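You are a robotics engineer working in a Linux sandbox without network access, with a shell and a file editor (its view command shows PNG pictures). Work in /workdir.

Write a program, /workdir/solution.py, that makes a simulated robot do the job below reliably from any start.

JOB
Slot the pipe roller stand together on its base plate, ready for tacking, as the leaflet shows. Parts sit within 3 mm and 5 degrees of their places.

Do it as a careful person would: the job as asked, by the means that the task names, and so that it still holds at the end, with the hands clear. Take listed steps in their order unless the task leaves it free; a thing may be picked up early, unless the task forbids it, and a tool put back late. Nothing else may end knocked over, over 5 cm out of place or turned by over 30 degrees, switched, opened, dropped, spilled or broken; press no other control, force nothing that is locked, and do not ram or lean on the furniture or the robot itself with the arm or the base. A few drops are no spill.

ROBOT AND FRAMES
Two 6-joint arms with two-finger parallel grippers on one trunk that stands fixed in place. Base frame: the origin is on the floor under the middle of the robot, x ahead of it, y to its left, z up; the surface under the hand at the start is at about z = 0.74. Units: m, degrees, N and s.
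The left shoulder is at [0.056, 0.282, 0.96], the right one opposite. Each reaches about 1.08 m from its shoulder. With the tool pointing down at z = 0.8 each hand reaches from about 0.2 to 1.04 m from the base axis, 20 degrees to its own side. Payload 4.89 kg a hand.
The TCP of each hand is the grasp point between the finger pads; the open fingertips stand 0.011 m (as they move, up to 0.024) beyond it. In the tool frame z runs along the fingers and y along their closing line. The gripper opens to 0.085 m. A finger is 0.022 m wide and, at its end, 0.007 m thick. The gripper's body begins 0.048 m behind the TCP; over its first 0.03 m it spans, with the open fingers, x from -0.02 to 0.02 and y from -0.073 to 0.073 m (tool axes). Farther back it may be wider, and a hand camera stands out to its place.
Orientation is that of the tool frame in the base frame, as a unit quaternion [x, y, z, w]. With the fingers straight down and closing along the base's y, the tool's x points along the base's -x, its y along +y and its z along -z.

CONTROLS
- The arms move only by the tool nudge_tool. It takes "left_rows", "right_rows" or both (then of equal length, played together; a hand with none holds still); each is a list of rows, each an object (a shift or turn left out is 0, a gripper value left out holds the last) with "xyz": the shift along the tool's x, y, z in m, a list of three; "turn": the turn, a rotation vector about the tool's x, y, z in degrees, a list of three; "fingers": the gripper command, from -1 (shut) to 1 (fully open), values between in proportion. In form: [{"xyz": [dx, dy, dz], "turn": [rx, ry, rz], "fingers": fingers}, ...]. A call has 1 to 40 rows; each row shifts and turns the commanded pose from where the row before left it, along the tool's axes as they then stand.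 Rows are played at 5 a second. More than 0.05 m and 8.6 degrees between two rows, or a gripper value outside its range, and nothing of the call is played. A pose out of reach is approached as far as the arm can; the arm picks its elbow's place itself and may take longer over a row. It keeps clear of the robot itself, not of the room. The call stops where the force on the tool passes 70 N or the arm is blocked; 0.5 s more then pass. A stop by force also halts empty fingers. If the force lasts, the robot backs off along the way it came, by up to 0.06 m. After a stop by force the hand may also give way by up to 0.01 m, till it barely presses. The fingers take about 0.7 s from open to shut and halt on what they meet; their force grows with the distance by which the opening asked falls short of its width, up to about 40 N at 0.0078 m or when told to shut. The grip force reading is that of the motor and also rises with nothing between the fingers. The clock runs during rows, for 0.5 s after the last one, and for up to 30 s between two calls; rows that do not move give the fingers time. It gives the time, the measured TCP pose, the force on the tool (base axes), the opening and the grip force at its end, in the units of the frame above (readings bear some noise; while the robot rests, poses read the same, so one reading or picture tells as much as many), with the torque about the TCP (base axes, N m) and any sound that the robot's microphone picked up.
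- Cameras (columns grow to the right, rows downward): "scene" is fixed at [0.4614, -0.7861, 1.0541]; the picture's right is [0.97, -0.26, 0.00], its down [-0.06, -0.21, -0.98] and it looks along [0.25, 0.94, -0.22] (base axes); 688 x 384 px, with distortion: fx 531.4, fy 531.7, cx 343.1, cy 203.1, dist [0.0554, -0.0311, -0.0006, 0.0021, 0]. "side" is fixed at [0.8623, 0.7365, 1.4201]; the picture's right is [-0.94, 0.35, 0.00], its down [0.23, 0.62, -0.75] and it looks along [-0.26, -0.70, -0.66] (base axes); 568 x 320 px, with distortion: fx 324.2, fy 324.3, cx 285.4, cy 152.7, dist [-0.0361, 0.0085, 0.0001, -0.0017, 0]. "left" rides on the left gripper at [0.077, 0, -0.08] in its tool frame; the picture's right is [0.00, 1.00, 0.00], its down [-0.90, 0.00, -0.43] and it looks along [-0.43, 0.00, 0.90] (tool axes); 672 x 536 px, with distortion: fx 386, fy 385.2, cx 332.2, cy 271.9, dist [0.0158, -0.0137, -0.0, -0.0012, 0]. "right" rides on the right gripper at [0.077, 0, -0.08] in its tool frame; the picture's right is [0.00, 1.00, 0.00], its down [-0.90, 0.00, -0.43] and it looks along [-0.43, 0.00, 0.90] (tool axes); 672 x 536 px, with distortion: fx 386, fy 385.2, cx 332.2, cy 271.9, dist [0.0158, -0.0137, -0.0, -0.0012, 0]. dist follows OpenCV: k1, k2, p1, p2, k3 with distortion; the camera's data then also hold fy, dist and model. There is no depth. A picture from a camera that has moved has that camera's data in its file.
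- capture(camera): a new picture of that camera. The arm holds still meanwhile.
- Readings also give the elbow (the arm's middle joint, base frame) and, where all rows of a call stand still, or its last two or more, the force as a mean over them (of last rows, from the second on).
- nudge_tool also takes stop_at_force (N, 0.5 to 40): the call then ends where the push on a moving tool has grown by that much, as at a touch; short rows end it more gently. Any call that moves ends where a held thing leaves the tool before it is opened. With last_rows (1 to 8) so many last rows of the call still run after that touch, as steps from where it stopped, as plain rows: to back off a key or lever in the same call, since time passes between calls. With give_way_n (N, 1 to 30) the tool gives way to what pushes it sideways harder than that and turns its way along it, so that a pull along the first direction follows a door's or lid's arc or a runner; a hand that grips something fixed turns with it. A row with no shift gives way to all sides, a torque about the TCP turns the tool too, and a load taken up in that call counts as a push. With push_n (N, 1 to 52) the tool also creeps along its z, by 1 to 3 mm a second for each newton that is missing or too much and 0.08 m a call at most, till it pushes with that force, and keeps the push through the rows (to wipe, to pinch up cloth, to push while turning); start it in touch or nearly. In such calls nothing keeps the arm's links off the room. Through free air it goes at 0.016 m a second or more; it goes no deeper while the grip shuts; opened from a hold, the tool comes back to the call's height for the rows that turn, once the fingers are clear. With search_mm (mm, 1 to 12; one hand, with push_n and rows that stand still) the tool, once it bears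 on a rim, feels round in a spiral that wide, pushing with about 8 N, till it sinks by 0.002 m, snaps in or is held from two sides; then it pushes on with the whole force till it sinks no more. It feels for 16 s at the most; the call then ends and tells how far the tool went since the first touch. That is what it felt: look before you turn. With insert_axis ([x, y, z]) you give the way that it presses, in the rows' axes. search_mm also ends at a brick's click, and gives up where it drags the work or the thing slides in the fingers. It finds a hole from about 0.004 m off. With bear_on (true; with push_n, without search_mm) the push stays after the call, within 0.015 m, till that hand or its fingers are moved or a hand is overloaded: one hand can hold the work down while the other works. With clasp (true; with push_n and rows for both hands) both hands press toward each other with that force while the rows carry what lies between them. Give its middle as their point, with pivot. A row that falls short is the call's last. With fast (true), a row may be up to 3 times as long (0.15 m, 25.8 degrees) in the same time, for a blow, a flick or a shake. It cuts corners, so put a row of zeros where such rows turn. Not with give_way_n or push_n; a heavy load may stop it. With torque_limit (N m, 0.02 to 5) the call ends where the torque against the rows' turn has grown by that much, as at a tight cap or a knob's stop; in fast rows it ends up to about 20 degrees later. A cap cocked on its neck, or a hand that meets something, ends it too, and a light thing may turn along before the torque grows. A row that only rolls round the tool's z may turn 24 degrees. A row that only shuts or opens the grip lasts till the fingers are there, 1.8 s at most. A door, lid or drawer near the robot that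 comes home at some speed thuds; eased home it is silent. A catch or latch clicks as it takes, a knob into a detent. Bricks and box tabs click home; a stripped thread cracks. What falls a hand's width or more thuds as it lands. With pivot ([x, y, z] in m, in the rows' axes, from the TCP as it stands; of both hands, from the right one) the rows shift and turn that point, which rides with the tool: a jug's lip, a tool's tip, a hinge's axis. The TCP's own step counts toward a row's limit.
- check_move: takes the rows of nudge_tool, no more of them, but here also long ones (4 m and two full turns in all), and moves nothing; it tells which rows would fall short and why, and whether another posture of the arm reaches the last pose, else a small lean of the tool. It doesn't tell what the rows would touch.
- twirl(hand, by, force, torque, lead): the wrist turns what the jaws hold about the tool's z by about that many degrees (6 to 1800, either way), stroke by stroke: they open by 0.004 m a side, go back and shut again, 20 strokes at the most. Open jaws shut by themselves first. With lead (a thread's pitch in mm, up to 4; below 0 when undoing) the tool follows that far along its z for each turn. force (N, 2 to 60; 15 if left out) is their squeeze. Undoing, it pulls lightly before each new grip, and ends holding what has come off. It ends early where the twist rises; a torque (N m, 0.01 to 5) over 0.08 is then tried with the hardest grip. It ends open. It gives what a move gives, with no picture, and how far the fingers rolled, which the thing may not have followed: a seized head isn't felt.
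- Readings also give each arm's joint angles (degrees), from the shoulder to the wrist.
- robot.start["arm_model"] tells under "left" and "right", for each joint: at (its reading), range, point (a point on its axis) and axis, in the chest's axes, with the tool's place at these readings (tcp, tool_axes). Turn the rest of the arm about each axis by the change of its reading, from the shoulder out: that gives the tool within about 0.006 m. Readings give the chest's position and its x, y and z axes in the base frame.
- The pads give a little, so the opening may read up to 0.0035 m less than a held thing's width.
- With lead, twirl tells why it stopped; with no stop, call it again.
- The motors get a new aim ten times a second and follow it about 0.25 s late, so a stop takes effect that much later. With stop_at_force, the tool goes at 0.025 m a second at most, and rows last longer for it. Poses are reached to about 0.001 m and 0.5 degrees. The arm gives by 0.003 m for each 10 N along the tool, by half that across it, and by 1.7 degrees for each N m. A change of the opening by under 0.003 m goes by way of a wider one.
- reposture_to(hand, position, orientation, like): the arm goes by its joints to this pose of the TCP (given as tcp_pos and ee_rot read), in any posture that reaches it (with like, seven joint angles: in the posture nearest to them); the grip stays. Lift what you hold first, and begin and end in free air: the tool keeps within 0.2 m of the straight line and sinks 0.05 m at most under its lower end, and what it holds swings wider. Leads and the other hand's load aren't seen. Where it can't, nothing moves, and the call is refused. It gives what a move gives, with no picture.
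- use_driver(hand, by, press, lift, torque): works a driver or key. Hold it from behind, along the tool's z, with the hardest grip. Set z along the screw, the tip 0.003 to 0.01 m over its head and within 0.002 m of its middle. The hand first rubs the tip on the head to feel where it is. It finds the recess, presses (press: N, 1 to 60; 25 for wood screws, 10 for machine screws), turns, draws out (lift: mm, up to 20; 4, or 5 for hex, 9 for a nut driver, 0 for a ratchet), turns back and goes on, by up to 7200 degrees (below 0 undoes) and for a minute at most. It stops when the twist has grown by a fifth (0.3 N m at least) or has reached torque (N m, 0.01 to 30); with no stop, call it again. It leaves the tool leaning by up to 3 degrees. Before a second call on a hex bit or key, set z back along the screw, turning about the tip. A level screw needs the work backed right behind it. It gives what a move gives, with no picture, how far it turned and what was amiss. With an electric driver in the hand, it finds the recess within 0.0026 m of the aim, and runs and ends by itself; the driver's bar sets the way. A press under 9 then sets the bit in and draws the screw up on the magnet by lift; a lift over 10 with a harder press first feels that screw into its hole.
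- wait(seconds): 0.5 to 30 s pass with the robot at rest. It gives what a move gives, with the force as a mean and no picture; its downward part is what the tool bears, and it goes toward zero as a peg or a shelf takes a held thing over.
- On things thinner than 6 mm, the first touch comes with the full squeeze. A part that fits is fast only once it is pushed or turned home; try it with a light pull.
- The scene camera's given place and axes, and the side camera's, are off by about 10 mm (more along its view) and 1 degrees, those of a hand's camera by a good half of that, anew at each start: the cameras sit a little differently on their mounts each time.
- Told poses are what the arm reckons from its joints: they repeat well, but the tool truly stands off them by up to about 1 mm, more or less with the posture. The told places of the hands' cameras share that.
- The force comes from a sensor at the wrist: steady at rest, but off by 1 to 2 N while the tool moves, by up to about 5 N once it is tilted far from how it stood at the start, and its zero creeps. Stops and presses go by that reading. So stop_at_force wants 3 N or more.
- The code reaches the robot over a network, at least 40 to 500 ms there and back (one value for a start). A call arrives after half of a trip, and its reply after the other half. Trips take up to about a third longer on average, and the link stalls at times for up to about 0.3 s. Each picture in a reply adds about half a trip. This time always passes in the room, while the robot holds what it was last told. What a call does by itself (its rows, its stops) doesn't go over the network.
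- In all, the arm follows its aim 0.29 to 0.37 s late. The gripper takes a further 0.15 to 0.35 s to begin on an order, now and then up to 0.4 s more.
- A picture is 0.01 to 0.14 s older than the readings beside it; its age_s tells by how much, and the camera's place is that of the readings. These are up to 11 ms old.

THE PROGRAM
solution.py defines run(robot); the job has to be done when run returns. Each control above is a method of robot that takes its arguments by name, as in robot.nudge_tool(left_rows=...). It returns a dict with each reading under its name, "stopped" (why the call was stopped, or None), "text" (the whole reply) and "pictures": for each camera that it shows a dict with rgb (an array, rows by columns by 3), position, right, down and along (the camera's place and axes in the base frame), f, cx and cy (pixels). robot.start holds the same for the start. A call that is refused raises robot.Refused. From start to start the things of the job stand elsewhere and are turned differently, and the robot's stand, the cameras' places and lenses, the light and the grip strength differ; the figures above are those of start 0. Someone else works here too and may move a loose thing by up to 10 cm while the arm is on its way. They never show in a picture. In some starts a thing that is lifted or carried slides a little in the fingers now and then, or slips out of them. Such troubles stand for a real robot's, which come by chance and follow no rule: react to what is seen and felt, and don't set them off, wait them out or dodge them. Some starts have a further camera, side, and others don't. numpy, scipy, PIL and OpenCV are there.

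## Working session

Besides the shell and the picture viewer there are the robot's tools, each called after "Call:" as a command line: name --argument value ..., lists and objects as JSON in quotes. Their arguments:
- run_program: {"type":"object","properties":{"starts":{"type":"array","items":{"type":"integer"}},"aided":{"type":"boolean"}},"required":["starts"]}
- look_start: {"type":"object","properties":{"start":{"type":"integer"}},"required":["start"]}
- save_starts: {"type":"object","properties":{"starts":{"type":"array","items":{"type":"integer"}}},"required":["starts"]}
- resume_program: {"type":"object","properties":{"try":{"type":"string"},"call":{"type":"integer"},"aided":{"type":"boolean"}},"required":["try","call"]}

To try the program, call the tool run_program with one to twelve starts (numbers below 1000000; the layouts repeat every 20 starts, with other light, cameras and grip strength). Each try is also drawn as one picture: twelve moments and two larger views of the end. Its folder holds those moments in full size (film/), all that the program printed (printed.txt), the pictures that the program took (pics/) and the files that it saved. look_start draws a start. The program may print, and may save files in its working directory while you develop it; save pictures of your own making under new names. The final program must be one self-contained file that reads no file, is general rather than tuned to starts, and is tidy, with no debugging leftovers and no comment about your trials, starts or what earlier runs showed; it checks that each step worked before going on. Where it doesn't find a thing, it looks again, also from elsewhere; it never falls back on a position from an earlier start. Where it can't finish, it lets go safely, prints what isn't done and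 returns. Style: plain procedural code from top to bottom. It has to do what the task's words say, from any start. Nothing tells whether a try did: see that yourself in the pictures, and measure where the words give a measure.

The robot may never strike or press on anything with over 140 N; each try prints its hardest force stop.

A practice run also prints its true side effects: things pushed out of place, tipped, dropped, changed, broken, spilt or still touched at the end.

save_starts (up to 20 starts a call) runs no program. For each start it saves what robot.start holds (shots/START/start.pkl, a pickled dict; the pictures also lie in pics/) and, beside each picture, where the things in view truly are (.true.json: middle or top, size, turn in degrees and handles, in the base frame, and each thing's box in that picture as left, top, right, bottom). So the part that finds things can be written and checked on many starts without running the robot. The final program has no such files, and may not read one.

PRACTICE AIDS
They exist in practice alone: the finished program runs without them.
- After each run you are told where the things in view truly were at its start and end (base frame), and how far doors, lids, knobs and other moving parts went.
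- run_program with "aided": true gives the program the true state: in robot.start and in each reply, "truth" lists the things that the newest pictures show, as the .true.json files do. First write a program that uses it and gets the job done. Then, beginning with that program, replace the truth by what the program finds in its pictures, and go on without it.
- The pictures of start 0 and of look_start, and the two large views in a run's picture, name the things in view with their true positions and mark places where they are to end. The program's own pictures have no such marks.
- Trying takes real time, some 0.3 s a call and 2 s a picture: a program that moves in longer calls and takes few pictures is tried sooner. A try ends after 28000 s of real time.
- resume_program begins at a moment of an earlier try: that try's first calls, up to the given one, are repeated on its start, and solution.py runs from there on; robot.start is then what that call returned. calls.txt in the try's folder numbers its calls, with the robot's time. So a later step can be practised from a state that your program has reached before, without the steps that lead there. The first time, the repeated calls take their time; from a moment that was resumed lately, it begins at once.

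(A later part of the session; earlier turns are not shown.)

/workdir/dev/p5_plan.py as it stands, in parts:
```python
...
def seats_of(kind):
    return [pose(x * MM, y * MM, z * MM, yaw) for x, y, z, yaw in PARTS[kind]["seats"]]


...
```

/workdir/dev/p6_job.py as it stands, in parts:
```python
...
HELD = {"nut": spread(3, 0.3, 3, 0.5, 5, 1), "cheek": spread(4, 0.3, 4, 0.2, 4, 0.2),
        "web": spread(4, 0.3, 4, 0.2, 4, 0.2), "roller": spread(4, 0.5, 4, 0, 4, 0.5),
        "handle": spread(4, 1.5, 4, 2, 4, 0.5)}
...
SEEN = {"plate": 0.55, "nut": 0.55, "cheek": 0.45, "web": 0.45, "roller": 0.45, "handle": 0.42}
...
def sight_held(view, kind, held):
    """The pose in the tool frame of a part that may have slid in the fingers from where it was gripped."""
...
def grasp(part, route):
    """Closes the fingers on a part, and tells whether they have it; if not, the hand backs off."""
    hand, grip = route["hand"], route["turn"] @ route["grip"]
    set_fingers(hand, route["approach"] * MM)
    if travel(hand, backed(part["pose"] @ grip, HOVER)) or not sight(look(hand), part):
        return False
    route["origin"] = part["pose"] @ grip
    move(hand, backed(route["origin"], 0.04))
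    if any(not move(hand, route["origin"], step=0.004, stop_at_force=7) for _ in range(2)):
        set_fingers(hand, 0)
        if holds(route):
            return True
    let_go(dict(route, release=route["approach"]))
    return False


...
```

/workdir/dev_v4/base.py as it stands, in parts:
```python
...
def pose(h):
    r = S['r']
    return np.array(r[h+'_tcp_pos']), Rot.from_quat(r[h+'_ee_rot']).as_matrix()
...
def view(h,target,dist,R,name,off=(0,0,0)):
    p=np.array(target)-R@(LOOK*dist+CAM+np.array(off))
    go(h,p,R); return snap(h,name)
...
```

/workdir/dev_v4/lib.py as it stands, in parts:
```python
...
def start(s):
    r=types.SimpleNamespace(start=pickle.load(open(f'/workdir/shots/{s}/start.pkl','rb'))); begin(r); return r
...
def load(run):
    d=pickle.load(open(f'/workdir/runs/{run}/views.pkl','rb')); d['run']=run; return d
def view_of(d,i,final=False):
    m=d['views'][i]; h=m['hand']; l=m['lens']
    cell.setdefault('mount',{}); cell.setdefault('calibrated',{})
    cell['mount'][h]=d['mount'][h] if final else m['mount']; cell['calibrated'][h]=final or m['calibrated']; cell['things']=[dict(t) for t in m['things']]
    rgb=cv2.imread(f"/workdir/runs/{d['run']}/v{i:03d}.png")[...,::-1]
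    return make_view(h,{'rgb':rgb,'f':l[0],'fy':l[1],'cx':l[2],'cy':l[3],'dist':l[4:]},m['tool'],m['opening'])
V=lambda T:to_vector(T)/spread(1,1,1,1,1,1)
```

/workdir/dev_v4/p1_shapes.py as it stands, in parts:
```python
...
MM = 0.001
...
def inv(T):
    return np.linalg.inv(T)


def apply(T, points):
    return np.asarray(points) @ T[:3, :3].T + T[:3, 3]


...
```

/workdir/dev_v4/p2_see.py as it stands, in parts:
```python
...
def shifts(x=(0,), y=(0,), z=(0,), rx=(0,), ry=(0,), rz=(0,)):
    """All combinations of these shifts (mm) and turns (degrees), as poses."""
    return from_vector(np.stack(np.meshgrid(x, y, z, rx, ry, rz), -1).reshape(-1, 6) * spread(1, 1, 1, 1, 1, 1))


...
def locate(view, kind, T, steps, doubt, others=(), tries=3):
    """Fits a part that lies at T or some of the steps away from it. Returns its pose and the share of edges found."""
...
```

```bash
cd /workdir; c(){ awk -v a=$2 -v b=$3 '$1+0>=a && $1+0<=b' runs/$1/log.txt | sed -E 's/ +/ /g; s/ \[[0-9.]+s\]//; s/stop_at_force/saf/' | cut -c1-${4:-150}; }; c 017_start401 1211.5 1295; c 017_start401 1360 1392;  c 017_start401 1481 1540
```

```text
1211.6 locate v106 plate d=[ 0.51 0.17 -0.48 -0.06 0.07 -0.21] share 0.95
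1211.6 review ==> True seated handle [-0.44 -0.26 0.66 0.38 0.1 0.06] [0.72, 0.7, 0.46] []
1211.6 advance ==> True
1211.6 next_step seat handle at [ 755.78 -173.93 751.87] lean 1 -> [122. 0.] lean 0 left cost 1.1 tool lean 20/20 grip [ -2. 0. 61. 0. 160. 0.] w10
1211.6 #433 left {} p [ 449.2 498.8 1021.2] F [-1.3, 0.5, 0.2] w 0.0281 
1228.7 locate v107 handle d=[-0.05 -0.7 0.02 -0.42 -0.02 0.3 ] share 0.62
1231.7 #439 left {'saf': 7} p [ 753.9 -174.5 813.4] F [0.6, 1.0, -1.1] w 0.0281 
1234.7 #440 left {} p [ 753.6 -174.3 813. ] F [0.3, 1.3, -0.3] w 0.0096 
1236.4 grasp ==> True
1239.6 pick ==> True
1247.8 locate v108 handle d=[-0.16 -0.29 0.6 -0.06 -0.25 -0.06] share 0.69
1247.8 locate v108 handle d=[ 0.12 -0.27 0. -0.1 -0. -0.03] share 0.67
1247.8 locate v108 plate d=[-0.36 -1.31 0.24 -0.03 -0.01 0.15] share 0.83
1251.2 locate v109 handle d=[-0.6 -0.31 1.7 -0.22 -1.18 -0.04] share 0.68
1251.2 locate v109 handle d=[ 0.06 -0.23 0.01 -0.28 -0.01 0.05] share 0.67
1251.2 locate v109 plate d=[ 0.17 2.47 -0.02 0. 0. -0.15] share 0.53
1283.2 locate v111 plate d=[-1.6 0.03 0.75 0.21 -0.15 -0.2 ] share 0.88
1283.2 locate v111 plate d=[-15.62 -1.17 -0.25 0.05 0.03 -0.3 ] share 0.48
1283.2 locate v111 plate d=[15.53 0.61 1.38 0.41 -0.04 -0.31] share 0.47
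1283.2 locate v111 plate d=[ 0.14 0.22 0.99 0.3 -0.1 -0.29] share 0.48
1283.2 locate v112 plate d=[ 4.12 -0.64 1.01 0.1 0.27 -0.27] share 0.48
1283.2 find_flat plate [803.49 61.98 748.75 0.24 -0.11 19.8 ] 0.88
1289.6 #463 left {} p [773.9 225.5 946.5] F [-1.7, 0.4, 0.0] w 0.0 stopped in row 16 (left hand): the held thing left the tool
1293.6 place ==> False
1293.6 advance ==> False
1360.9 inspect_fallen handle v123 spot [699.85 251.74] ==> True (array([712.94, 263.05, 747.55, 85.76, -37. , -35.89]), np.float64(91.34373204640859))
1360.9 next_step handover handle at [712.94 263.05 747.55] lean 91 -> [-259.72 27.97] lean 45 left cost 8.9 tool lean 1/45 grip [ 24. 20. 18. 69. -69.
1360.9 #486 left {} p [696.4 250. 953.1] F [-1.1, 0.4, 0.2] w 0.02 
1371.6 locate v126 handle d=[-0.31 0.08 0.04 0.37 -0.3 -1.08] share 0.49
1374.5 #491 left {'saf': 7} p [716.4 232.4 767.4] F [-1.5, 0.2, 0.2] w 0.02 
1377.7 #492 left {} p [716.4 232.6 767.5] F [-1.4, 0.3, 0.2] w 0.0099 
1379.4 grasp ==> True
1382.6 pick ==> True
1389.8 locate v127 handle d=[-0.69 -0.73 0.32 -0.04 1.48 -0.91] share 0.76
1389.8 next_transfer none
1389.8 hand_over ==> handover
1519.0 locate v138 handle d=[ 0.32 -0.04 0.01 0.46 0.64 0.01] share 0.44
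1522.0 #531 left {'saf': 7} p [680.1 269.8 767.5] F [-1.1, -0.3, 0.3] w 0.02 
1525.2 #532 left {} p [680. 269.8 767.5] F [-1.0, 0.2, 0.2] w 0.0099 
1526.9 grasp ==> True
1530.1 pick ==> True
1537.3 locate v139 handle d=[ 0.31 1.17 -0.01 1.4 -2.36 0.19] share 0.84
1537.3 next_transfer none
1537.3 hand_over ==> handover
```

```bash
cd /workdir; cat > /tmp/sl.py <<'E'
import glob,re,numpy as np
np.set_printoptions(precision=1,suppress=True)
for f in sorted(glob.glob('runs/01[0147]_*/log.txt')):
    L=open(f).read().split('\n'); cur=[]; zs=[]; ev=[]
    for i,l in enumerate(L):
        m=re.search(r'locate v(\d+) (nut|cheek|web|roller|handle) d=\[(.*?)\] share (\S+)',l)
        if m and i+2<len(L) and re.search(r'locate v%s %s '%(m.group(1),m.group(2)),L[i+1]) and re.search(r'locate v%s plate'%m.group(1),L[i+2]):
            m2=re.search(r'd=\[(.*?)\] share (\S+)',L[i+1])
            cur.append((m.group(2),np.array(m.group(3).split(),float),float(m.group(4)),np.array(m2.group(1).split(),float),float(m2.group(2))))
        if cur and ("stop_at_force': 8" in l or 'push_n' in l and '#' in l): zs.append(re.search(r'p \[(.*?)\]',l).group(1).split()[2])
        if 'place ==>' in l:
            if cur:
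                k=cur[0][0]; d=np.median([c[1] for c in cur],0); gain=np.mean([c[2]-c[4] for c in cur])
                if np.linalg.norm(d[[0,2]])>2.6 or abs(d[4])>3 or len(zs)>2 or gain>.08: print(f[5:-8].replace('start',''),l.split()[0],k,'x z ry',d[[0,2,4]],'gain %.2f'%gain,'con x %.1f'%np.median([c[3][0] for c in cur]),zs[:4],l.split()[3])
            cur=[]; zs=[]
E
python /tmp/sl.py; grep -h "calibrate" runs/017_start40[56]/log.txt runs/017_start402/log.txt | cut -c1-150
```

```text
010_104 581.2 roller x z ry [ 0.1  1.3 -0.1] gain 0.23 con x 0.7 ['814.7'] True
010_107 669.4 web x z ry [ 0.7 -1.   0.3] gain 0.00 con x -0.3 ['834.', '833.7', '833.8', '833.8'] False
010_108 394.7 nut x z ry [-0.7 -4.3  2.3] gain 0.47 con x -0.3 ['782.7', '779.6'] True
010_108 534.4 web x z ry [ 0.5 -5.3 -0.4] gain 0.12 con x 1.1 ['794.2'] True
010_108 648.7 web x z ry [ 1.  -2.4 -0.3] gain 0.01 con x 0.8 ['834.', '817.6', '834.2', '834.'] False
010_112 347.6 cheek x z ry [-0.3 -4.4 -0.7] gain 0.06 con x 1.2 ['790.4'] True
010_112 583.6 roller x z ry [-0.7 -0.6  1.1] gain 0.13 con x -0.7 ['816.4'] True
010_115 361.5 cheek x z ry [ 2.3 -2.4 -3.3] gain -0.09 con x 0.5 ['790.7'] True
010_115 539.9 roller x z ry [-0.4  0.7 -0.2] gain 0.09 con x -0.1 ['815.1'] True
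010_116 493.6 web x z ry [ 0.4 -3.2  0.2] gain 0.06 con x 0.3 ['789.5'] True
010_116 584.2 web x z ry [ 0.  -6.8 -0.5] gain 0.16 con x 0.1 ['795.5'] True
010_117 725.9 roller x z ry [-0.7 -1.  -0.6] gain 0.18 con x -0.9 ['816.1'] True
011_105 649.9 cheek x z ry [ 0.4 -3.9  0.3] gain 0.14 con x 0.7 ['793.5', '793.3'] True
011_106 504.9 cheek x z ry [ 1.7 -3.9 -2. ] gain 0.04 con x 1.0 ['794.2', '794.3'] True
011_106 806.1 roller x z ry [-0.4 -0.1 -0.5] gain 0.10 con x -0.4 ['815.4'] True
011_106 868.2 roller x z ry [ 0.1 -1.1 -0.4] gain 0.17 con x -0.2 ['815.4'] True
011_108 621.9 cheek x z ry [-1.1  0.8  0.7] gain 0.11 con x -0.7 ['789.3'] True
011_108 697.5 web x z ry [ 0.4 -5.3 -0.9] gain 0.16 con x 0.2 ['795.5', '794.6'] True
011_108 872.8 roller x z ry [ 0.1 -0.9 -0.4] gain 0.14 con x -0.1 ['815.3'] True
011_114 600.1 cheek x z ry [ -0.8 -11.4  -0.5] gain 0.44 con x 1.8 ['802.', '801.9'] True
011_114 749.4 web x z ry [-0.2 -6.6 -1.4] gain 0.32 con x 0.1 ['803.', '795.8', '818.', '795.8'] True
011_121 587.3 cheek x z ry [ 2.7 -4.5 -6.2] gain -0.20 con x 1.4 ['790.1'] True
011_121 878.9 roller x z ry [ 0.1 -0.8 -0.6] gain 0.14 con x -0.1 ['814.5'] True
011_123 864.0 web x z ry [ 0.9 -2.1  0.3] gain -0.01 con x 0.5 ['791.5', '790.9', '790.8', '790.6'] True
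011_123 1030.1 roller x z ry [ 0.6 -0.8 -0.6] gain 0.17 con x 0.4 ['815.7'] True
011_125 667.2 web x z ry [ 2.8 -1.1  0.7] gain 0.03 con x 1.0 ['793.5', '787.6'] True
011_125 778.9 roller x z ry [-0.2  1.  -0.1] gain 0.16 con x 0.3 ['814.6'] True
011_130 512.3 cheek x z ry [ 0.6 -0.  -3.2] gain -0.00 con x -0.6 ['788.9'] True
011_130 784.2 web x z ry [-0.  -2.  -0.1] gain 0.03 con x 0.1 ['791.2', '790.8', '790.6', '790.6'] False
011_130 1189.4 handle x z ry [-0.4 -0.3 -0.2] gain -0.04 con x -0.9 ['815.6', '814.1', '814.6', '811.6'] True
011_134 1063.0 cheek x z ry [-0.8  0.5  0.3] gain 0.08 con x -0.3 ['789.1'] True
011_134 1125.6 cheek x z ry [-0.1 -2.6 -0. ] gain 0.23 con x -0.2 ['792.6', '792.4'] True
011_134 1297.6 web x z ry [ 6.2  1.2 -0.8] gain 0.13 con x 0.2 ['810.6', '809.8', '810.', '809.9'] False
011_134 1406.2 web x z ry [ 2.9  0.4 -0.1] gain 0.01 con x 1.0 ['787.7'] True
011_134 1513.5 web x z ry [ 3.2 -0.4 -0.5] gain 0.03 con x 0.6 ['811.9', '789.6', '811.7', '789.6'] True
011_134 1690.2 roller x z ry [ 0.9 -0.6 -0.5] gain 0.13 con x 0.5 ['815.7'] True
011_134 1830.5 handle x z ry [-2.5  1.  -0.5] gain 0.02 con x -2.1 ['808.9'] True
011_139 728.2 nut x z ry [-0.9 -2.  -0.9] gain 0.42 con x 0.6 ['781.', '778.6'] True
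014_108 420.0 nut x z ry [-0.2 -2.1 -1.9] gain 0.17 con x -2.2 ['776.9', '776.7'] True
014_114 1189.2 web x z ry [-0.  -4.7 -1. ] gain 0.22 con x 0.3 ['795.', '794.'] True
014_114 1301.8 roller x z ry [-0.7 -1.1 -0.2] gain 0.12 con x -0.8 ['815.9'] True
014_139 612.7 nut x z ry [-0.4 -3.6  3.3] gain 0.20 con x -2.5 ['783.4', '779.9'] True
014_139 1232.9 roller x z ry [-0.4  1.3  0.7] gain 0.18 con x 0.7 ['812.9'] True
014_300 761.1 roller x z ry [ 0.1 -0.6  0.1] gain 0.11 con x -0.2 ['814.9'] True
014_302 790.3 cheek x z ry [ 5.9 -9.4 -8.1] gain 0.25 con x 0.1 ['811.4', '810.6', '810.5', '810.2'] False
014_302 910.4 cheek x z ry [ 2.1 -1.8 -4.6] gain -0.11 con x -0.3 ['789.8'] True
014_302 1352.2 handle x z ry [-0.5 -0.1 -1.2] gain 0.01 con x -0.4 ['816.5', '813.8', '813.9', '811.1'] True
014_303 820.5 roller x z ry [ 0.  -0.7 -0.2] gain 0.15 con x -0.4 ['815.4'] True
014_304 524.6 cheek x z ry [ 4.7 -7.1 -7.2] gain 0.08 con x -0.3 ['813.1', '812.6', '812.4', '812.'] False
014_304 748.9 web x z ry [ 2.5 -1.2 -1.1] gain 0.05 con x 0.3 ['810.6', '788.4'] True
014_304 920.5 roller x z ry [ 0.9 -1.8 -0.3] gain 0.20 con x 0.1 ['816.8'] True
014_309 965.3 cheek x z ry [-0.9 -4.8 -2. ] gain -0.06 con x -0.3 [] False
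014_309 1309.3 cheek x z ry [ 0.3 -7.6 -1.6] gain 0.18 con x 0.5 [] False
014_309 1623.3 cheek x z ry [-0.2  0.2  0.3] gain 0.10 con x 0.2 [] False
014_309 1827.2 cheek x z ry [-0.2 -0.2  0.7] gain 0.10 con x 0.8 [] False
014_313 929.7 handle x z ry [ 4.9  2.6 -0.3] gain 0.28 con x -0.4 [] False
014_316 505.4 cheek x z ry [-0.5 -5.5  0.1] gain 0.10 con x -0.4 ['795.6', '795.7'] True
014_316 906.8 roller x z ry [ 0.3 -1.1 -0.1] gain 0.11 con x -0.0 ['815.4'] True
014_316 1007.4 handle x z ry [ 3.8  3.8 -2.2] gain -0.19 con x 0.5 ['810.'] True
014_319 749.1 roller x z ry [0.1 1.2 0.6] gain 0.13 con x 1.2 ['812.5'] True
014_319 823.3 roller x z ry [ 3.1 -2.5 -2.2] gain 0.30 con x 0.7 ['816.8', '816.5'] True
014_319 964.5 handle x z ry [4.5 1.5 0.6] gain 0.14 con x 0.3 ['815.8', '813.9', '806.9'] True
017_400 513.5 nut x z ry [-0.5 -6.   0.5] gain 0.43 con x 0.6 ['780.7', '781.2'] True
017_400 738.4 web x z ry [ 0.3 -2.7  2.4] gain 0.05 con x 0.8 ['798.3', '790.5'] True
017_400 859.1 roller x z ry [ 1.2 -1.3  0.1] gain 0.19 con x 0.5 ['815.2'] True
017_401 682.6 cheek x z ry [ 0.2 -3.2 -0.1] gain 0.12 con x 0.1 ['794.7', '794.7'] True
017_401 875.7 web x z ry [ 0.9  2.9 -1.5] gain -0.02 con x 0.9 ['787.5'] True
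017_401 938.5 web x z ry [-0.2  2.6 -0.3] gain 0.03 con x -0.0 ['789.'] True
017_401 1003.8 roller x z ry [ 0.2 -0.3 -0.7] gain 0.09 con x 0.1 ['814.6'] True
017_401 1064.1 roller x z ry [ 0.  -0.6 -0.3] gain 0.12 con x -0.5 ['814.9'] True
017_401 1200.1 handle x z ry [-0.5 -0.3 -0.3] gain -0.05 con x -0.1 ['815.1', '813.7', '820.5', '816.7'] True
017_402 459.3 cheek x z ry [ 3.4  0.  -4. ] gain 0.01 con x 1.1 ['789.6'] True
017_402 507.9 cheek x z ry [ 1.8 -2.3 -2.9] gain -0.04 con x 0.3 ['789.2'] True
017_402 561.5 web x z ry [ 4.2 -1.3 -2.4] gain 0.15 con x 0.3 ['810.4', '787.6'] True
017_402 614.6 web x z ry [ 2.1 -1.8 -0.3] gain 0.04 con x 0.3 ['787.8'] True
017_402 684.5 web x z ry [ 2.  -2.1 -0.4] gain 0.08 con x 0.5 ['793.3', '787.9'] True
017_402 793.8 roller x z ry [-0.3 -1.4 -0.1] gain 0.15 con x -0.7 ['815.8'] True
017_402 849.7 handle x z ry [ 3.4  1.6 -0.9] gain -0.23 con x -1.0 ['810.'] True
017_403 670.0 cheek x z ry [-2.2  0.7  1.5] gain 0.26 con x -1.0 ['796.6', '789.7'] True
017_403 956.1 roller x z ry [-0.2 -0.7 -0.7] gain 0.09 con x -0.4 ['815.2'] True
017_403 1015.3 roller x z ry [-0.1 -2.1 -0.4] gain 0.13 con x -0.9 ['817.2', '816.9'] True
017_404 716.3 roller x z ry [-0.2 -0.7 -0.1] gain 0.12 con x -0.7 ['815.2'] True
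017_404 765.6 roller x z ry [ 0.2  0.8 -0.2] gain 0.15 con x 0.6 ['813.8'] True
017_404 860.0 handle x z ry [ 1.5  2.6 -1.4] gain -0.10 con x -0.3 ['809.6'] True
017_405 840.0 cheek x z ry [ 0.3 -2.5 -2.4] gain 0.10 con x -1.7 ['796.7'] True
017_405 1144.0 web x z ry [ 0.7 -4.1 -0.1] gain 0.14 con x 0.3 ['821.', '798.9', '798.7', '797.4'] False
017_405 1423.8 web x z ry [ 0.9 -1.4 -1.3] gain 0.03 con x 0.5 ['792.3', '792.4', '792.2', '792.2'] False
017_405 1676.8 roller x z ry [-0.3 -1.4 -0.4] gain 0.19 con x -0.8 ['816.3', '816.'] True
017_406 868.3 web x z ry [ 2.7 -1.9  0.1] gain 0.05 con x 0.6 ['794.4', '794.', '801.3', '793.5'] False
017_406 1072.3 web x z ry [ 1.3 -3.5  0.5] gain 0.03 con x 0.9 ['795.1', '794.1'] True
017_406 1266.8 web x z ry [ 1.5 -3.3 -0.1] gain 0.02 con x 0.9 ['794.3', '793.8', '793.5', '793.1'] False
017_406 1443.2 web x z ry [ 2.9 -1.4 -0.3] gain 0.03 con x 0.6 ['818.5', '796.4', '801.2', '796.3'] False
017_406 1606.4 web x z ry [ 3.  -0.8  0. ] gain -0.07 con x 0.2 ['809.3', '809.', '809.', '809.3'] False
017_406 2168.4 roller x z ry [ 0.9 -2.2 -0.6] gain 0.22 con x 0.1 ['815.8', '815.5'] True
017_407 849.7 roller x z ry [-0.5 -1.4 -0.1] gain 0.21 con x -0.8 ['816.4'] True
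017_407 957.4 handle x z ry [-1.   2.5 -1. ] gain 0.02 con x -0.6 ['809.4'] True
017_408 780.0 roller x z ry [ 1.1 -1.1 -0.4] gain 0.15 con x 0.8 ['815.5'] True
017_408 950.4 handle x z ry [-3.7  0.2 -0.4] gain 0.17 con x -1.1 ['809.5'] True
017_409 719.7 roller x z ry [-0.6  0.4  0.8] gain 0.12 con x -0.3 ['814.7'] True
017_410 485.6 cheek x z ry [ 2.6 -3.8 -6.3] gain -0.15 con x -0.3 ['789.9'] True
017_410 537.7 cheek x z ry [ 3.2 -3.4 -6.3] gain -0.16 con x 0.7 ['791.'] True
017_410 615.3 web x z ry [3.7 0.1 0.4] gain 0.04 con x 0.2 ['810.9', '810.7', '788.8'] True
017_410 733.4 web x z ry [ 4.2  0.8 -1.5] gain 0.10 con x 0.6 ['809.5', '787.'] True
017_410 793.7 roller x z ry [ 0.3  0.7 -0.4] gain 0.14 con x 0.6 ['813.9'] True
017_411 760.3 roller x z ry [-0.2 -1.  -0.5] gain 0.17 con x -0.5 ['816.'] True
017_411 810.9 roller x z ry [-0.1  0.7  0.6] gain 0.08 con x 0.2 ['814.5'] True
  70.7 calibrate left True mount [0.7  2.66 1.25 0.17 0.09 0.23] plate [788.12  27.48 747.23  -0.07   0.06 -88.09] [2.5s]
 110.5 calibrate right True mount [ 1.28  1.26 -2.57  0.1   0.36  0.07] plate [788.52  27.93 747.96   0.02   0.03 -88.28] [2.7s]
  75.0 calibrate left True mount [-5.01 -0.96 -4.08  0.44 -0.42  0.02] plate [609.98 175.3  747.03  -0.06   0.09 -86.82] [2.9s]
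 117.0 calibrate right True mount [-2.33  1.06  1.83  0.51  0.19  0.42] plate [610.47 175.14 748.18   0.02  -0.   -86.82] [2.7s]
  65.0 calibrate left True mount [-0.24 -6.05 -3.96  0.34 -0.19  0.32] plate [778.74 102.36 748.36  -0.08  -0.03 -71.09] [2.6s]
 100.9 calibrate right True mount [-0.1   1.08 -1.02  0.32  0.32  0.6 ] plate [778.72 102.98 747.79  -0.    -0.   -71.  ] [2.6s]
```

```bash
cd /workdir/dev; cat > t_held2.py <<'E'
from lib import *
import re,sys
start(0)
def cases():
    out=[]
    for f in sorted(glob.glob('/workdir/runs/01[013457]_*/log.txt')):
        run=f.split('/')[-2]; L=open(f).read().split('\n'); cur=[]; p=None; d=None
        for i,l in enumerate(L):
            m=re.search(r'locate v(\d+) (nut|cheek|web|roller|handle) d=',l)
            if m and i+2<len(L) and re.search(r'locate v%s %s '%(m.group(1),m.group(2)),L[i+1]) and re.search(r'locate v%s plate'%m.group(1),L[i+2]): cur.append((int(m.group(1)),m.group(2)))
            m=re.search(r'#\d+ \w+ \{(.*?)\} p \[(.*?)\] F \[(.*?)\]',l)
            if m and cur and m.group(1): p=np.array(m.group(2).split(),float)*MM; F=np.array(m.group(3).split(','),float)
            if 'place ==>' in l:
                rv=[x for x in L[i:i+6] if 'review' in x]
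                if len(cur)>=2 and p is not None and ('True' in l and rv and 'True seated' in rv[0] or run=='017_start406' and p[2]<.795):
                    d=d or load(run); i2,kind=cur[-1]; m=d['views'][i2]; plate=[x for x in m['fits'] if x[0]=='plate'][-1][2]; exp=m['fits'][0][1]
                    p[:2]+=F[:2]*.00015
                    E=pose(*(p-m['tool'][:3,3]))@exp; seat=min((plate@s for s in seats_of(kind)),key=lambda s:np.linalg.norm(s[:3,3]-E[:3,3]))
                    out.append((run,cur[-2][0],i2,kind,apply(inv(E),seat[:3,3])*1000))
                cur=[]; p=None
    return out
def old(view,kind,held,final): return sight_held(view,kind,held)
def single(sx,sz,sr,xs,rs):
    def f(view,kind,held,final):
        doubt=HELD[kind].copy(); doubt[0]=sx*MM; doubt[2]=sz*MM; doubt[4]=np.radians(sr)
        T,share=locate(view,kind,view['tool']@held,shifts(x=np.arange(-xs,xs+.1,.5),z=np.arange(-13,4.1,.5),ry=np.arange(-rs,rs+.1,1)),doubt)
        return inv(view['tool'])@T if share>SEEN[kind] else held
    return f
ALG={'old':old,'a':single(1,5,1,2,2),'b':single(.5,5,.3,1.5,0),'c':single(.25,5,.3,1,0)}
if __name__=='__main__':
    C=cases(); k=int(sys.argv[1]); res=[]; D={}
    for run,i1,i2,kind,t in C[k::2]:
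        if run not in D: D={run:load(run)}
        d=D[run]; r={}
        for n,i in (('1',i1),('2',i2)):
            v=view_of(d,i); exp=d['views'][i]['fits'][0][1]; held=inv(v['tool'])@exp
            for a,f in ALG.items(): r[a+n]=V(inv(held)@f(v,kind,held,n=='2'))
        res.append((run,i1,i2,kind,t,r))
    pickle.dump(res,open('/tmp/held%d.pkl'%k,'wb'))
E
cat > /tmp/hs.py <<'E'
import pickle,numpy as np
np.set_printoptions(precision=1,suppress=True,linewidth=200)
R=pickle.load(open('/tmp/held0.pkl','rb'))+pickle.load(open('/tmp/held1.pkl','rb'))
for k in ('nut','cheek','web','roller','handle'):
    r=[x for x in R if x[3]==k]; t=np.array([x[4] for x in r]); print(k,len(r),'true x',np.percentile(t[:,0],[0,5,50,95,100]),'y',np.percentile(t[:,1],[0,5,50,95,100]),'z',np.percentile(t[:,2],[0,5,50,95,100]))
    for a in sorted(r[0][5]):
        if a[-1]!='2': continue
        e=np.array([x[5][a][:3] for x in r])-t; ry=np.abs([x[5][a][4] for x in r])
        print('   ',a,'x',np.percentile(abs(e[:,0]),[50,90,98,100]),'z',np.percentile(e[:,2],[0,2,50,98,100]),'ry',np.percentile(ry,[50,98,100]))
E
(OMP_NUM_THREADS=1 timeout 570 python t_held2.py 0 > /tmp/s1.txt 2>&1 &); time OMP_NUM_THREADS=1 timeout 560 python t_held2.py 1; sleep 12; cat /tmp/s1.txt; python /tmp/hs.py
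```

```text
nut 155 true x [-1.2 -0.8 -0.1  1.2  4.4] y [-1.3 -0.4  0.1  0.9  2.2] z [-7.7 -1.3 -0.2  0.9  1.4]
    a2 x [0.3 0.8 2.1 4.1] z [-0.7 -0.5  0.4  1.   1.3] ry [0.1 0.5 0.9]
    b2 x [0.3 0.8 1.8 4.3] z [-1.4 -0.9  0.2  1.   1.5] ry [0.  0.1 0.1]
    c2 x [0.3 0.9 1.6 4.4] z [-1.7 -1.1  0.1  1.   1.8] ry [0.  0.1 0.1]
    old2 x [0.2 0.7 2.3 4.8] z [-1.3 -1.1  0.2  1.3  1.8] ry [0.  0.9 3.2]
cheek 90 true x [-5.4 -1.2 -0.1  1.1  4.6] y [-2.5 -1.1  0.1  0.7  2.3] z [-12.   -4.3   0.1   1.3   1.6]
    a2 x [0.4 1.2 3.  5.9] z [-7.7 -6.3 -0.1  1.9 10.4] ry [0.1 0.7 1.1]
    b2 x [0.3 1.  2.6 5.2] z [-8.6 -5.5 -0.1  2.6  5.6] ry [0.1 0.2 0.3]
    c2 x [0.4 1.1 2.6 5.3] z [-8.8 -2.2 -0.   2.7  5.5] ry [0.1 0.4 0.4]
    old2 x [0.3 1.4 3.3 7.7] z [-3.4 -1.4 -0.1  3.2  4.8] ry [0.1 2.6 3.1]
web 115 true x [-3.8 -0.8  0.   1.4  3.4] y [-2.3 -0.5  0.   0.5  0.8] z [-8.  -5.5  0.1  1.4  2.2]
    a2 x [0.3 0.9 2.9 3.8] z [-3.7 -2.9 -0.1  2.1  3.3] ry [0.1 0.4 0.5]
    b2 x [0.3 1.  2.4 3.9] z [-3.9 -3.  -0.1  1.9  3.4] ry [0.  0.1 0.1]
    c2 x [0.3 1.  2.5 3.8] z [-3.8 -3.  -0.1  1.5  3.4] ry [0.  0.1 0.1]
    old2 x [0.3 2.1 4.1 5. ] z [-2.6 -2.3 -0.2  3.4  5.5] ry [0.  2.  2.6]
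roller 72 true x [-2.2 -1.  -0.1  1.5  2.4] y [-1.  -0.6 -0.   0.5  1.2] z [-1.9 -1.4  0.1  1.2  1.4]
    a2 x [0.4 1.1 1.4 1.7] z [-1.  -0.9 -0.4  0.2  1.1] ry [0.3 0.8 0.8]
    b2 x [0.4 1.1 1.7 1.9] z [-1.  -1.  -0.4  0.8  1.8] ry [0.1 0.3 0.3]
    c2 x [0.4 1.3 2.  2.3] z [-1.2 -1.  -0.4  2.2  5.2] ry [0.1 0.3 0.3]
    old2 x [0.3 1.1 1.5 2.3] z [-1.2 -0.9 -0.4  0.3  1. ] ry [0.1 0.8 2.2]
handle 69 true x [-3.  -1.7  0.2  2.4  6.1] y [-2.6 -1.5 -0.3  1.2  1.6] z [-4.4 -1.3 -0.2  1.3  2.3]
    a2 x [0.5 2.  4.  6. ] z [-5.6 -4.4  0.8  2.6  4.2] ry [0.1 0.5 0.7]
    b2 x [0.6 2.  4.  6.1] z [-5.6 -5.   0.7  2.6  2.8] ry [0.  0.  0.1]
    c2 x [0.7 1.9 4.  6.1] z [-5.3 -5.1  0.4  2.8  2.9] ry [0.  0.1 0.1]
    old2 x [0.4 1.7 2.4 2.7] z [-1.4 -1.1  0.3  1.7  3. ] ry [0.  0.5 0.8]
real	2m51.706s
user	2m43.885s
sys	0m6.126s
```

```bash
cat > /tmp/hs2.py <<'E'
import pickle,numpy as np,sys
np.set_printoptions(precision=1,suppress=True,linewidth=200)
R=pickle.load(open('/tmp/held0.pkl','rb'))+pickle.load(open('/tmp/held1.pkl','rb'))
A=sys.argv[1:]
for x in sorted(R,key=lambda x:(x[3],x[0],x[1])):
    e=np.array([x[5][a][[0,2]]-x[4][[0,2]] for a in A])
    if (abs(e[:,1])>2.8).any() or np.ptp(e[:,0])>2: print(x[0].replace('start',''),x[2],x[3],'true',x[4][[0,2]],*[a+str(x[5][a][[0,2]]) for a in A])
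E
python /tmp/hs2.py old2 a1 a2 b1 b2
```

```text
011_125 57 cheek true [ 0.4 -0.1] old2[-1.3 -0.3] a1[-0.4 -3.4] a2[-1.2  0.1] b1[-0.4 -3.6] b2[-0.7 -0.4]
011_130 54 cheek true [-0.4  0.3] old2[-0.3  0. ] a1[-0.5 -0.6] a2[-0.3  0.6] b1[-0.2 -2.7] b2[-0.2  0.7]
011_130 59 cheek true [-1.1  1. ] old2[-0.7  1.4] a1[-0.7 -4.7] a2[-0.6  1.4] b1[-0.6  0.9] b2[-0.6  1.5]
011_137 59 cheek true [ 0.6 -0.1] old2[0.3 0. ] a1[ 1. -3.] a2[ 0.  -0.6] b1[ 0.1 -2.2] b2[ 0.2 -0.1]
013_200 47 cheek true [-0.  -0.4] old2[-0.2 -0. ] a1[-0.2 -6.2] a2[-0.2 -5.8] b1[-0.2 -2.2] b2[-0.3 -2.6]
013_202 64 cheek true [-0.6  0. ] old2[-0.7 -0. ] a1[0.2 2.9] a2[-0.4  0.9] b1[-0.6  0.1] b2[-0.6 -0. ]
013_204 44 cheek true [-1.6 -6.1] old2[ 0.6 -2.9] a1[-0.4 -5.5] a2[-0.3 -5.1] b1[-0.4 -5.8] b2[-0.3 -5.9]
013_204 49 cheek true [0.2 0.7] old2[1.4 4.2] a1[-0.1  1.5] a2[-0.2  2.1] b1[-0.1  1.6] b2[-0.2  2.1]
013_205 47 cheek true [-1.8  1.3] old2[ 1.4 -2. ] a1[ 0.3 -7.3] a2[ 0.4 -5.5] b1[ 0.3 -7.3] b2[ 0.3 -7.3]
014_302 94 cheek true [-0.1  0.6] old2[-0.3  0. ] a1[-0.3  0.1] a2[-0.1  0.8] b1[-0.1 -3.1] b2[-0.2  0.7]
015_302 99 cheek true [ 4.6 -4.6] old2[-3.1 -5.4] a1[-0.6 -9.3] a2[-1.4 -8. ] b1[ -0.3 -10.6] b2[-0.1 -2.7]
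015_309 96 cheek true [-5.4 -4.8] old2[-1.8 -0. ] a1[0.2 6. ] a2[-0.4  5.5] b1[-0.   3.3] b2[-0.2  0.7]
017_402 59 cheek true [0.5 1.4] old2[0. 0.] a1[ 0.4 -7.3] a2[ 0.6 -0.7] b1[ 0.3 -7.4] b2[-0.  1.]
017_403 69 cheek true [-1.1  1.1] old2[-2.6 -0. ] a1[-0.2  2.2] a2[-0.5  1.6] b1[-0.3  1.5] b2[-0.3  1.4]
017_405 66 cheek true [ 1.3 -0.6] old2[-0.3 -0. ] a1[-0.4 -1. ] a2[-0.3 -0.5] b1[ 0.  -7.3] b2[-0.3 -0.9]
017_405 84 cheek true [-0.9 -2.2] old2[ 0.2 -1.7] a1[-0.6 -2.3] a2[-0.9 -2.5] b1[-0.2 -5.5] b2[ 0.1 -2.9]
017_410 54 cheek true [-0.7  1.3] old2[-0.3  0. ] a1[-0.3 -7.1] a2[-0.1 -6.3] b1[-0.3 -7.1] b2[-0.3 -6.7]
017_410 59 cheek true [1.1 0.3] old2[0.7 0. ] a1[ 0.6 -6.3] a2[-0.6 -5.8] b1[ 0.6 -0.2] b2[ 0.8 -4.4]
011_106 94 handle true [ 1.  -0.1] old2[0.2 0. ] a1[-0.2  3.1] a2[0.1 2.2] b1[-0.1  2.9] b2[0.  2.3]
011_107 94 handle true [2.  0.3] old2[0.4 0. ] a1[-0.4  3.4] a2[0.  1.6] b1[-0.2  2.8] b2[0.  1.7]
011_134 175 handle true [-1.7  0.2] old2[-2.1  0. ] a1[-0.9 -2.9] a2[-1.6 -0.7] b1[-0.2 -4.3] b2[-0.2 -4.3]
011_137 89 handle true [ 1.6 -0.3] old2[1. 0.] a1[0.4 3.3] a2[0.5 2.4] b1[0.2 3.8] b2[0.2 2.3]
011_137 101 handle true [3.  0.2] old2[0.4 0. ] a1[0.  3.4] a2[0.2 2.3] b1[0.  3.4] b2[0.1 2.5]
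013_207 234 handle true [6.1 2.3] old2[6.  1.8] a1[-0.4 -4.7] a2[ 0.1 -3.1] b1[-0.  -1.3] b2[ 0. -3.]
014_313 174 handle true [-0.3 -3. ] old2[ 0.1 -0. ] a1[-0.1 -1.2] a2[ 0.5 -2.9] b1[-0.1 -1.4] b2[ 0.2 -2.3]
014_316 108 handle true [ 0.7 -1.1] old2[0.5 0. ] a1[-0.   1.8] a2[0.2 1.1] b1[-0.   1.8] b2[0.1 1.3]
014_318 103 handle true [ 0.3 -0.3] old2[0.4 0. ] a1[0.  2.9] a2[0.1 2.2] b1[0.  2.9] b2[0.1 2.3]
014_319 96 handle true [4.6 2.3] old2[5.2 3.6] a1[0. 0.] a2[0. 0.] b1[0. 0.] b2[0. 0.]
017_401 104 handle true [ 1.3 -0.6] old2[-0.7 -0. ] a1[-0.5 -1.7] a2[-0.   3.6] b1[-0.2 -2.5] b2[-0.  2.]
017_402 94 handle true [ 0.5 -1.3] old2[0.5 0. ] a1[0.3 1.3] a2[0.3 0.4] b1[0.2 1.6] b2[0.2 0.8]
017_403 104 handle true [ 1.2 -0.9] old2[0.7 0. ] a1[0.3 1.8] a2[0.4 1.5] b1[0.1 2.3] b2[0.2 2. ]
017_404 89 handle true [2.6 0.2] old2[0.5 0. ] a1[0.2 3.2] a2[0.2 1.8] b1[0.1 3.4] b2[0.1 1.7]
017_407 98 handle true [1.2 0.6] old2[-0.6  0. ] a1[-1.1  3.7] a2[-0.6  0.5] b1[-0.3  1.6] b2[-0.2  0.5]
017_408 94 handle true [-3.  -0.3] old2[-3.8  0.2] a1[-0.9 -8.9] a2[-1.3 -6. ] b1[-0.1 -5.7] b2[-0.1 -2.1]
017_409 94 handle true [-1.7  1.2] old2[-1.7  0. ] a1[-0.9  1.2] a2[-1.2 -1.3] b1[-0.3 -0. ] b2[-0.3 -4.5]
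017_410 96 handle true [-1.2  1.1] old2[-0.8 -0. ] a1[-0.7 -0.7] a2[-0.5 -0.8] b1[-0.3 -1.9] b2[-0.2 -1.7]
017_401 44 nut true [0.4 0.8] old2[2.6 0. ] a1[0.1 1. ] a2[0.2 1. ] b1[0.  1.1] b2[0.1 1.1]
014_319 84 roller true [ 0.9 -1.8] old2[ 3.1 -2.5] a1[ 2.2 -1.7] a2[ 0.4 -0.7] b1[0.1 3.3] b2[0. 0.]
011_125 67 web true [-0.3  0.6] old2[ 0.6 -0. ] a1[ 0.6 -1.7] a2[ 0.5 -1.7] b1[0.4 0.1] b2[-0.1 -2.4]
011_125 72 web true [-2.8  1. ] old2[ 1. -0.] a1[-0.1 -2.5] a2[ 0.6 -1.8] b1[-0. -3.] b2[-0.1 -2.9]
011_134 143 web true [ 1.3 -1.3] old2[ 3.7 -0.1] a1[ 0.4 -2. ] a2[ 0.4 -2. ] b1[ 0.3 -1.9] b2[ 0.3 -1.9]
011_137 64 web true [-0.2 -0.3] old2[ 3.2 -0.9] a1[ 0.4 -2.7] a2[ 0.4 -2.7] b1[ 0.3 -2.2] b2[ 0.3 -1.8]
013_200 110 web true [0.1 1.1] old2[-0.1  4.3] a1[0.1 4.8] a2[0.  4.5] b1[0.1 5. ] b2[0.  4.5]
013_203 73 web true [-3.8  1.9] old2[ 0.4 -0. ] a1[-0.  -1.3] a2[-0.  -1.1] b1[-0.  -1.5] b2[ 0.  -0.7]
014_302 114 web true [-0.4 -0.3] old2[ 4.7 -0.4] a1[-0.1 -0.8] a2[ 0.1 -2.3] b1[-0.1 -0.6] b2[ 0.1 -2.1]
014_304 83 web true [-0.2 -0.4] old2[ 2.2 -1.3] a1[ 0.3 -1.3] a2[-0.1 -1.1] b1[ 0.1 -0.9] b2[-0.  -1.1]
017_402 64 web true [1.6 1. ] old2[ 4.1 -1.6] a1[ 0.3 -2. ] a2[ 0.4 -2.7] b1[ 0.2 -1.1] b2[ 0.2 -1.4]
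017_402 74 web true [1.6 0.4] old2[ 1.5 -2.2] a1[ 0.2 -3.3] a2[ 0.6 -1. ] b1[ 0.1 -2.8] b2[ 0.1 -2.6]
017_406 86 web true [ 0.4 -6.3] old2[ 3.3 -0.8] a1[ 0.8 -4.7] a2[ 0.7 -4.4] b1[-0.  -5.3] b2[-0.  -5.4]
017_406 108 web true [-0.1 -7. ] old2[ 1.3 -3.6] a1[ 0.5 -5.8] a2[ 0.6 -5.9] b1[ 0.4 -5.1] b2[ 0.4 -5.2]
017_406 122 web true [ 0.  -5.4] old2[ 0.9 -0. ] a1[ 0.4 -4.3] a2[ 0.5 -4. ] b1[ 0.3 -3.9] b2[ 0.3 -3.4]
017_410 66 web true [1.  0.1] old2[2.4 0.1] a1[ 0.3 -0.8] a2[ 0.2 -0.6] b1[ 0.2 -0.4] b2[ 0.1 -0.4]
017_410 71 web true [-0.1  1.5] old2[4.6 0.4] a1[ 0.  -1.1] a2[ 0.  -1.4] b1[-0.  -1.4] b2[ 0.  -1.6]
017_410 76 web true [-0.1  2.2] old2[3.6 0.4] a1[0.1 0. ] a2[0.1 0.9] b1[0.1 0.1] b2[ 0.1 -0.5]
```

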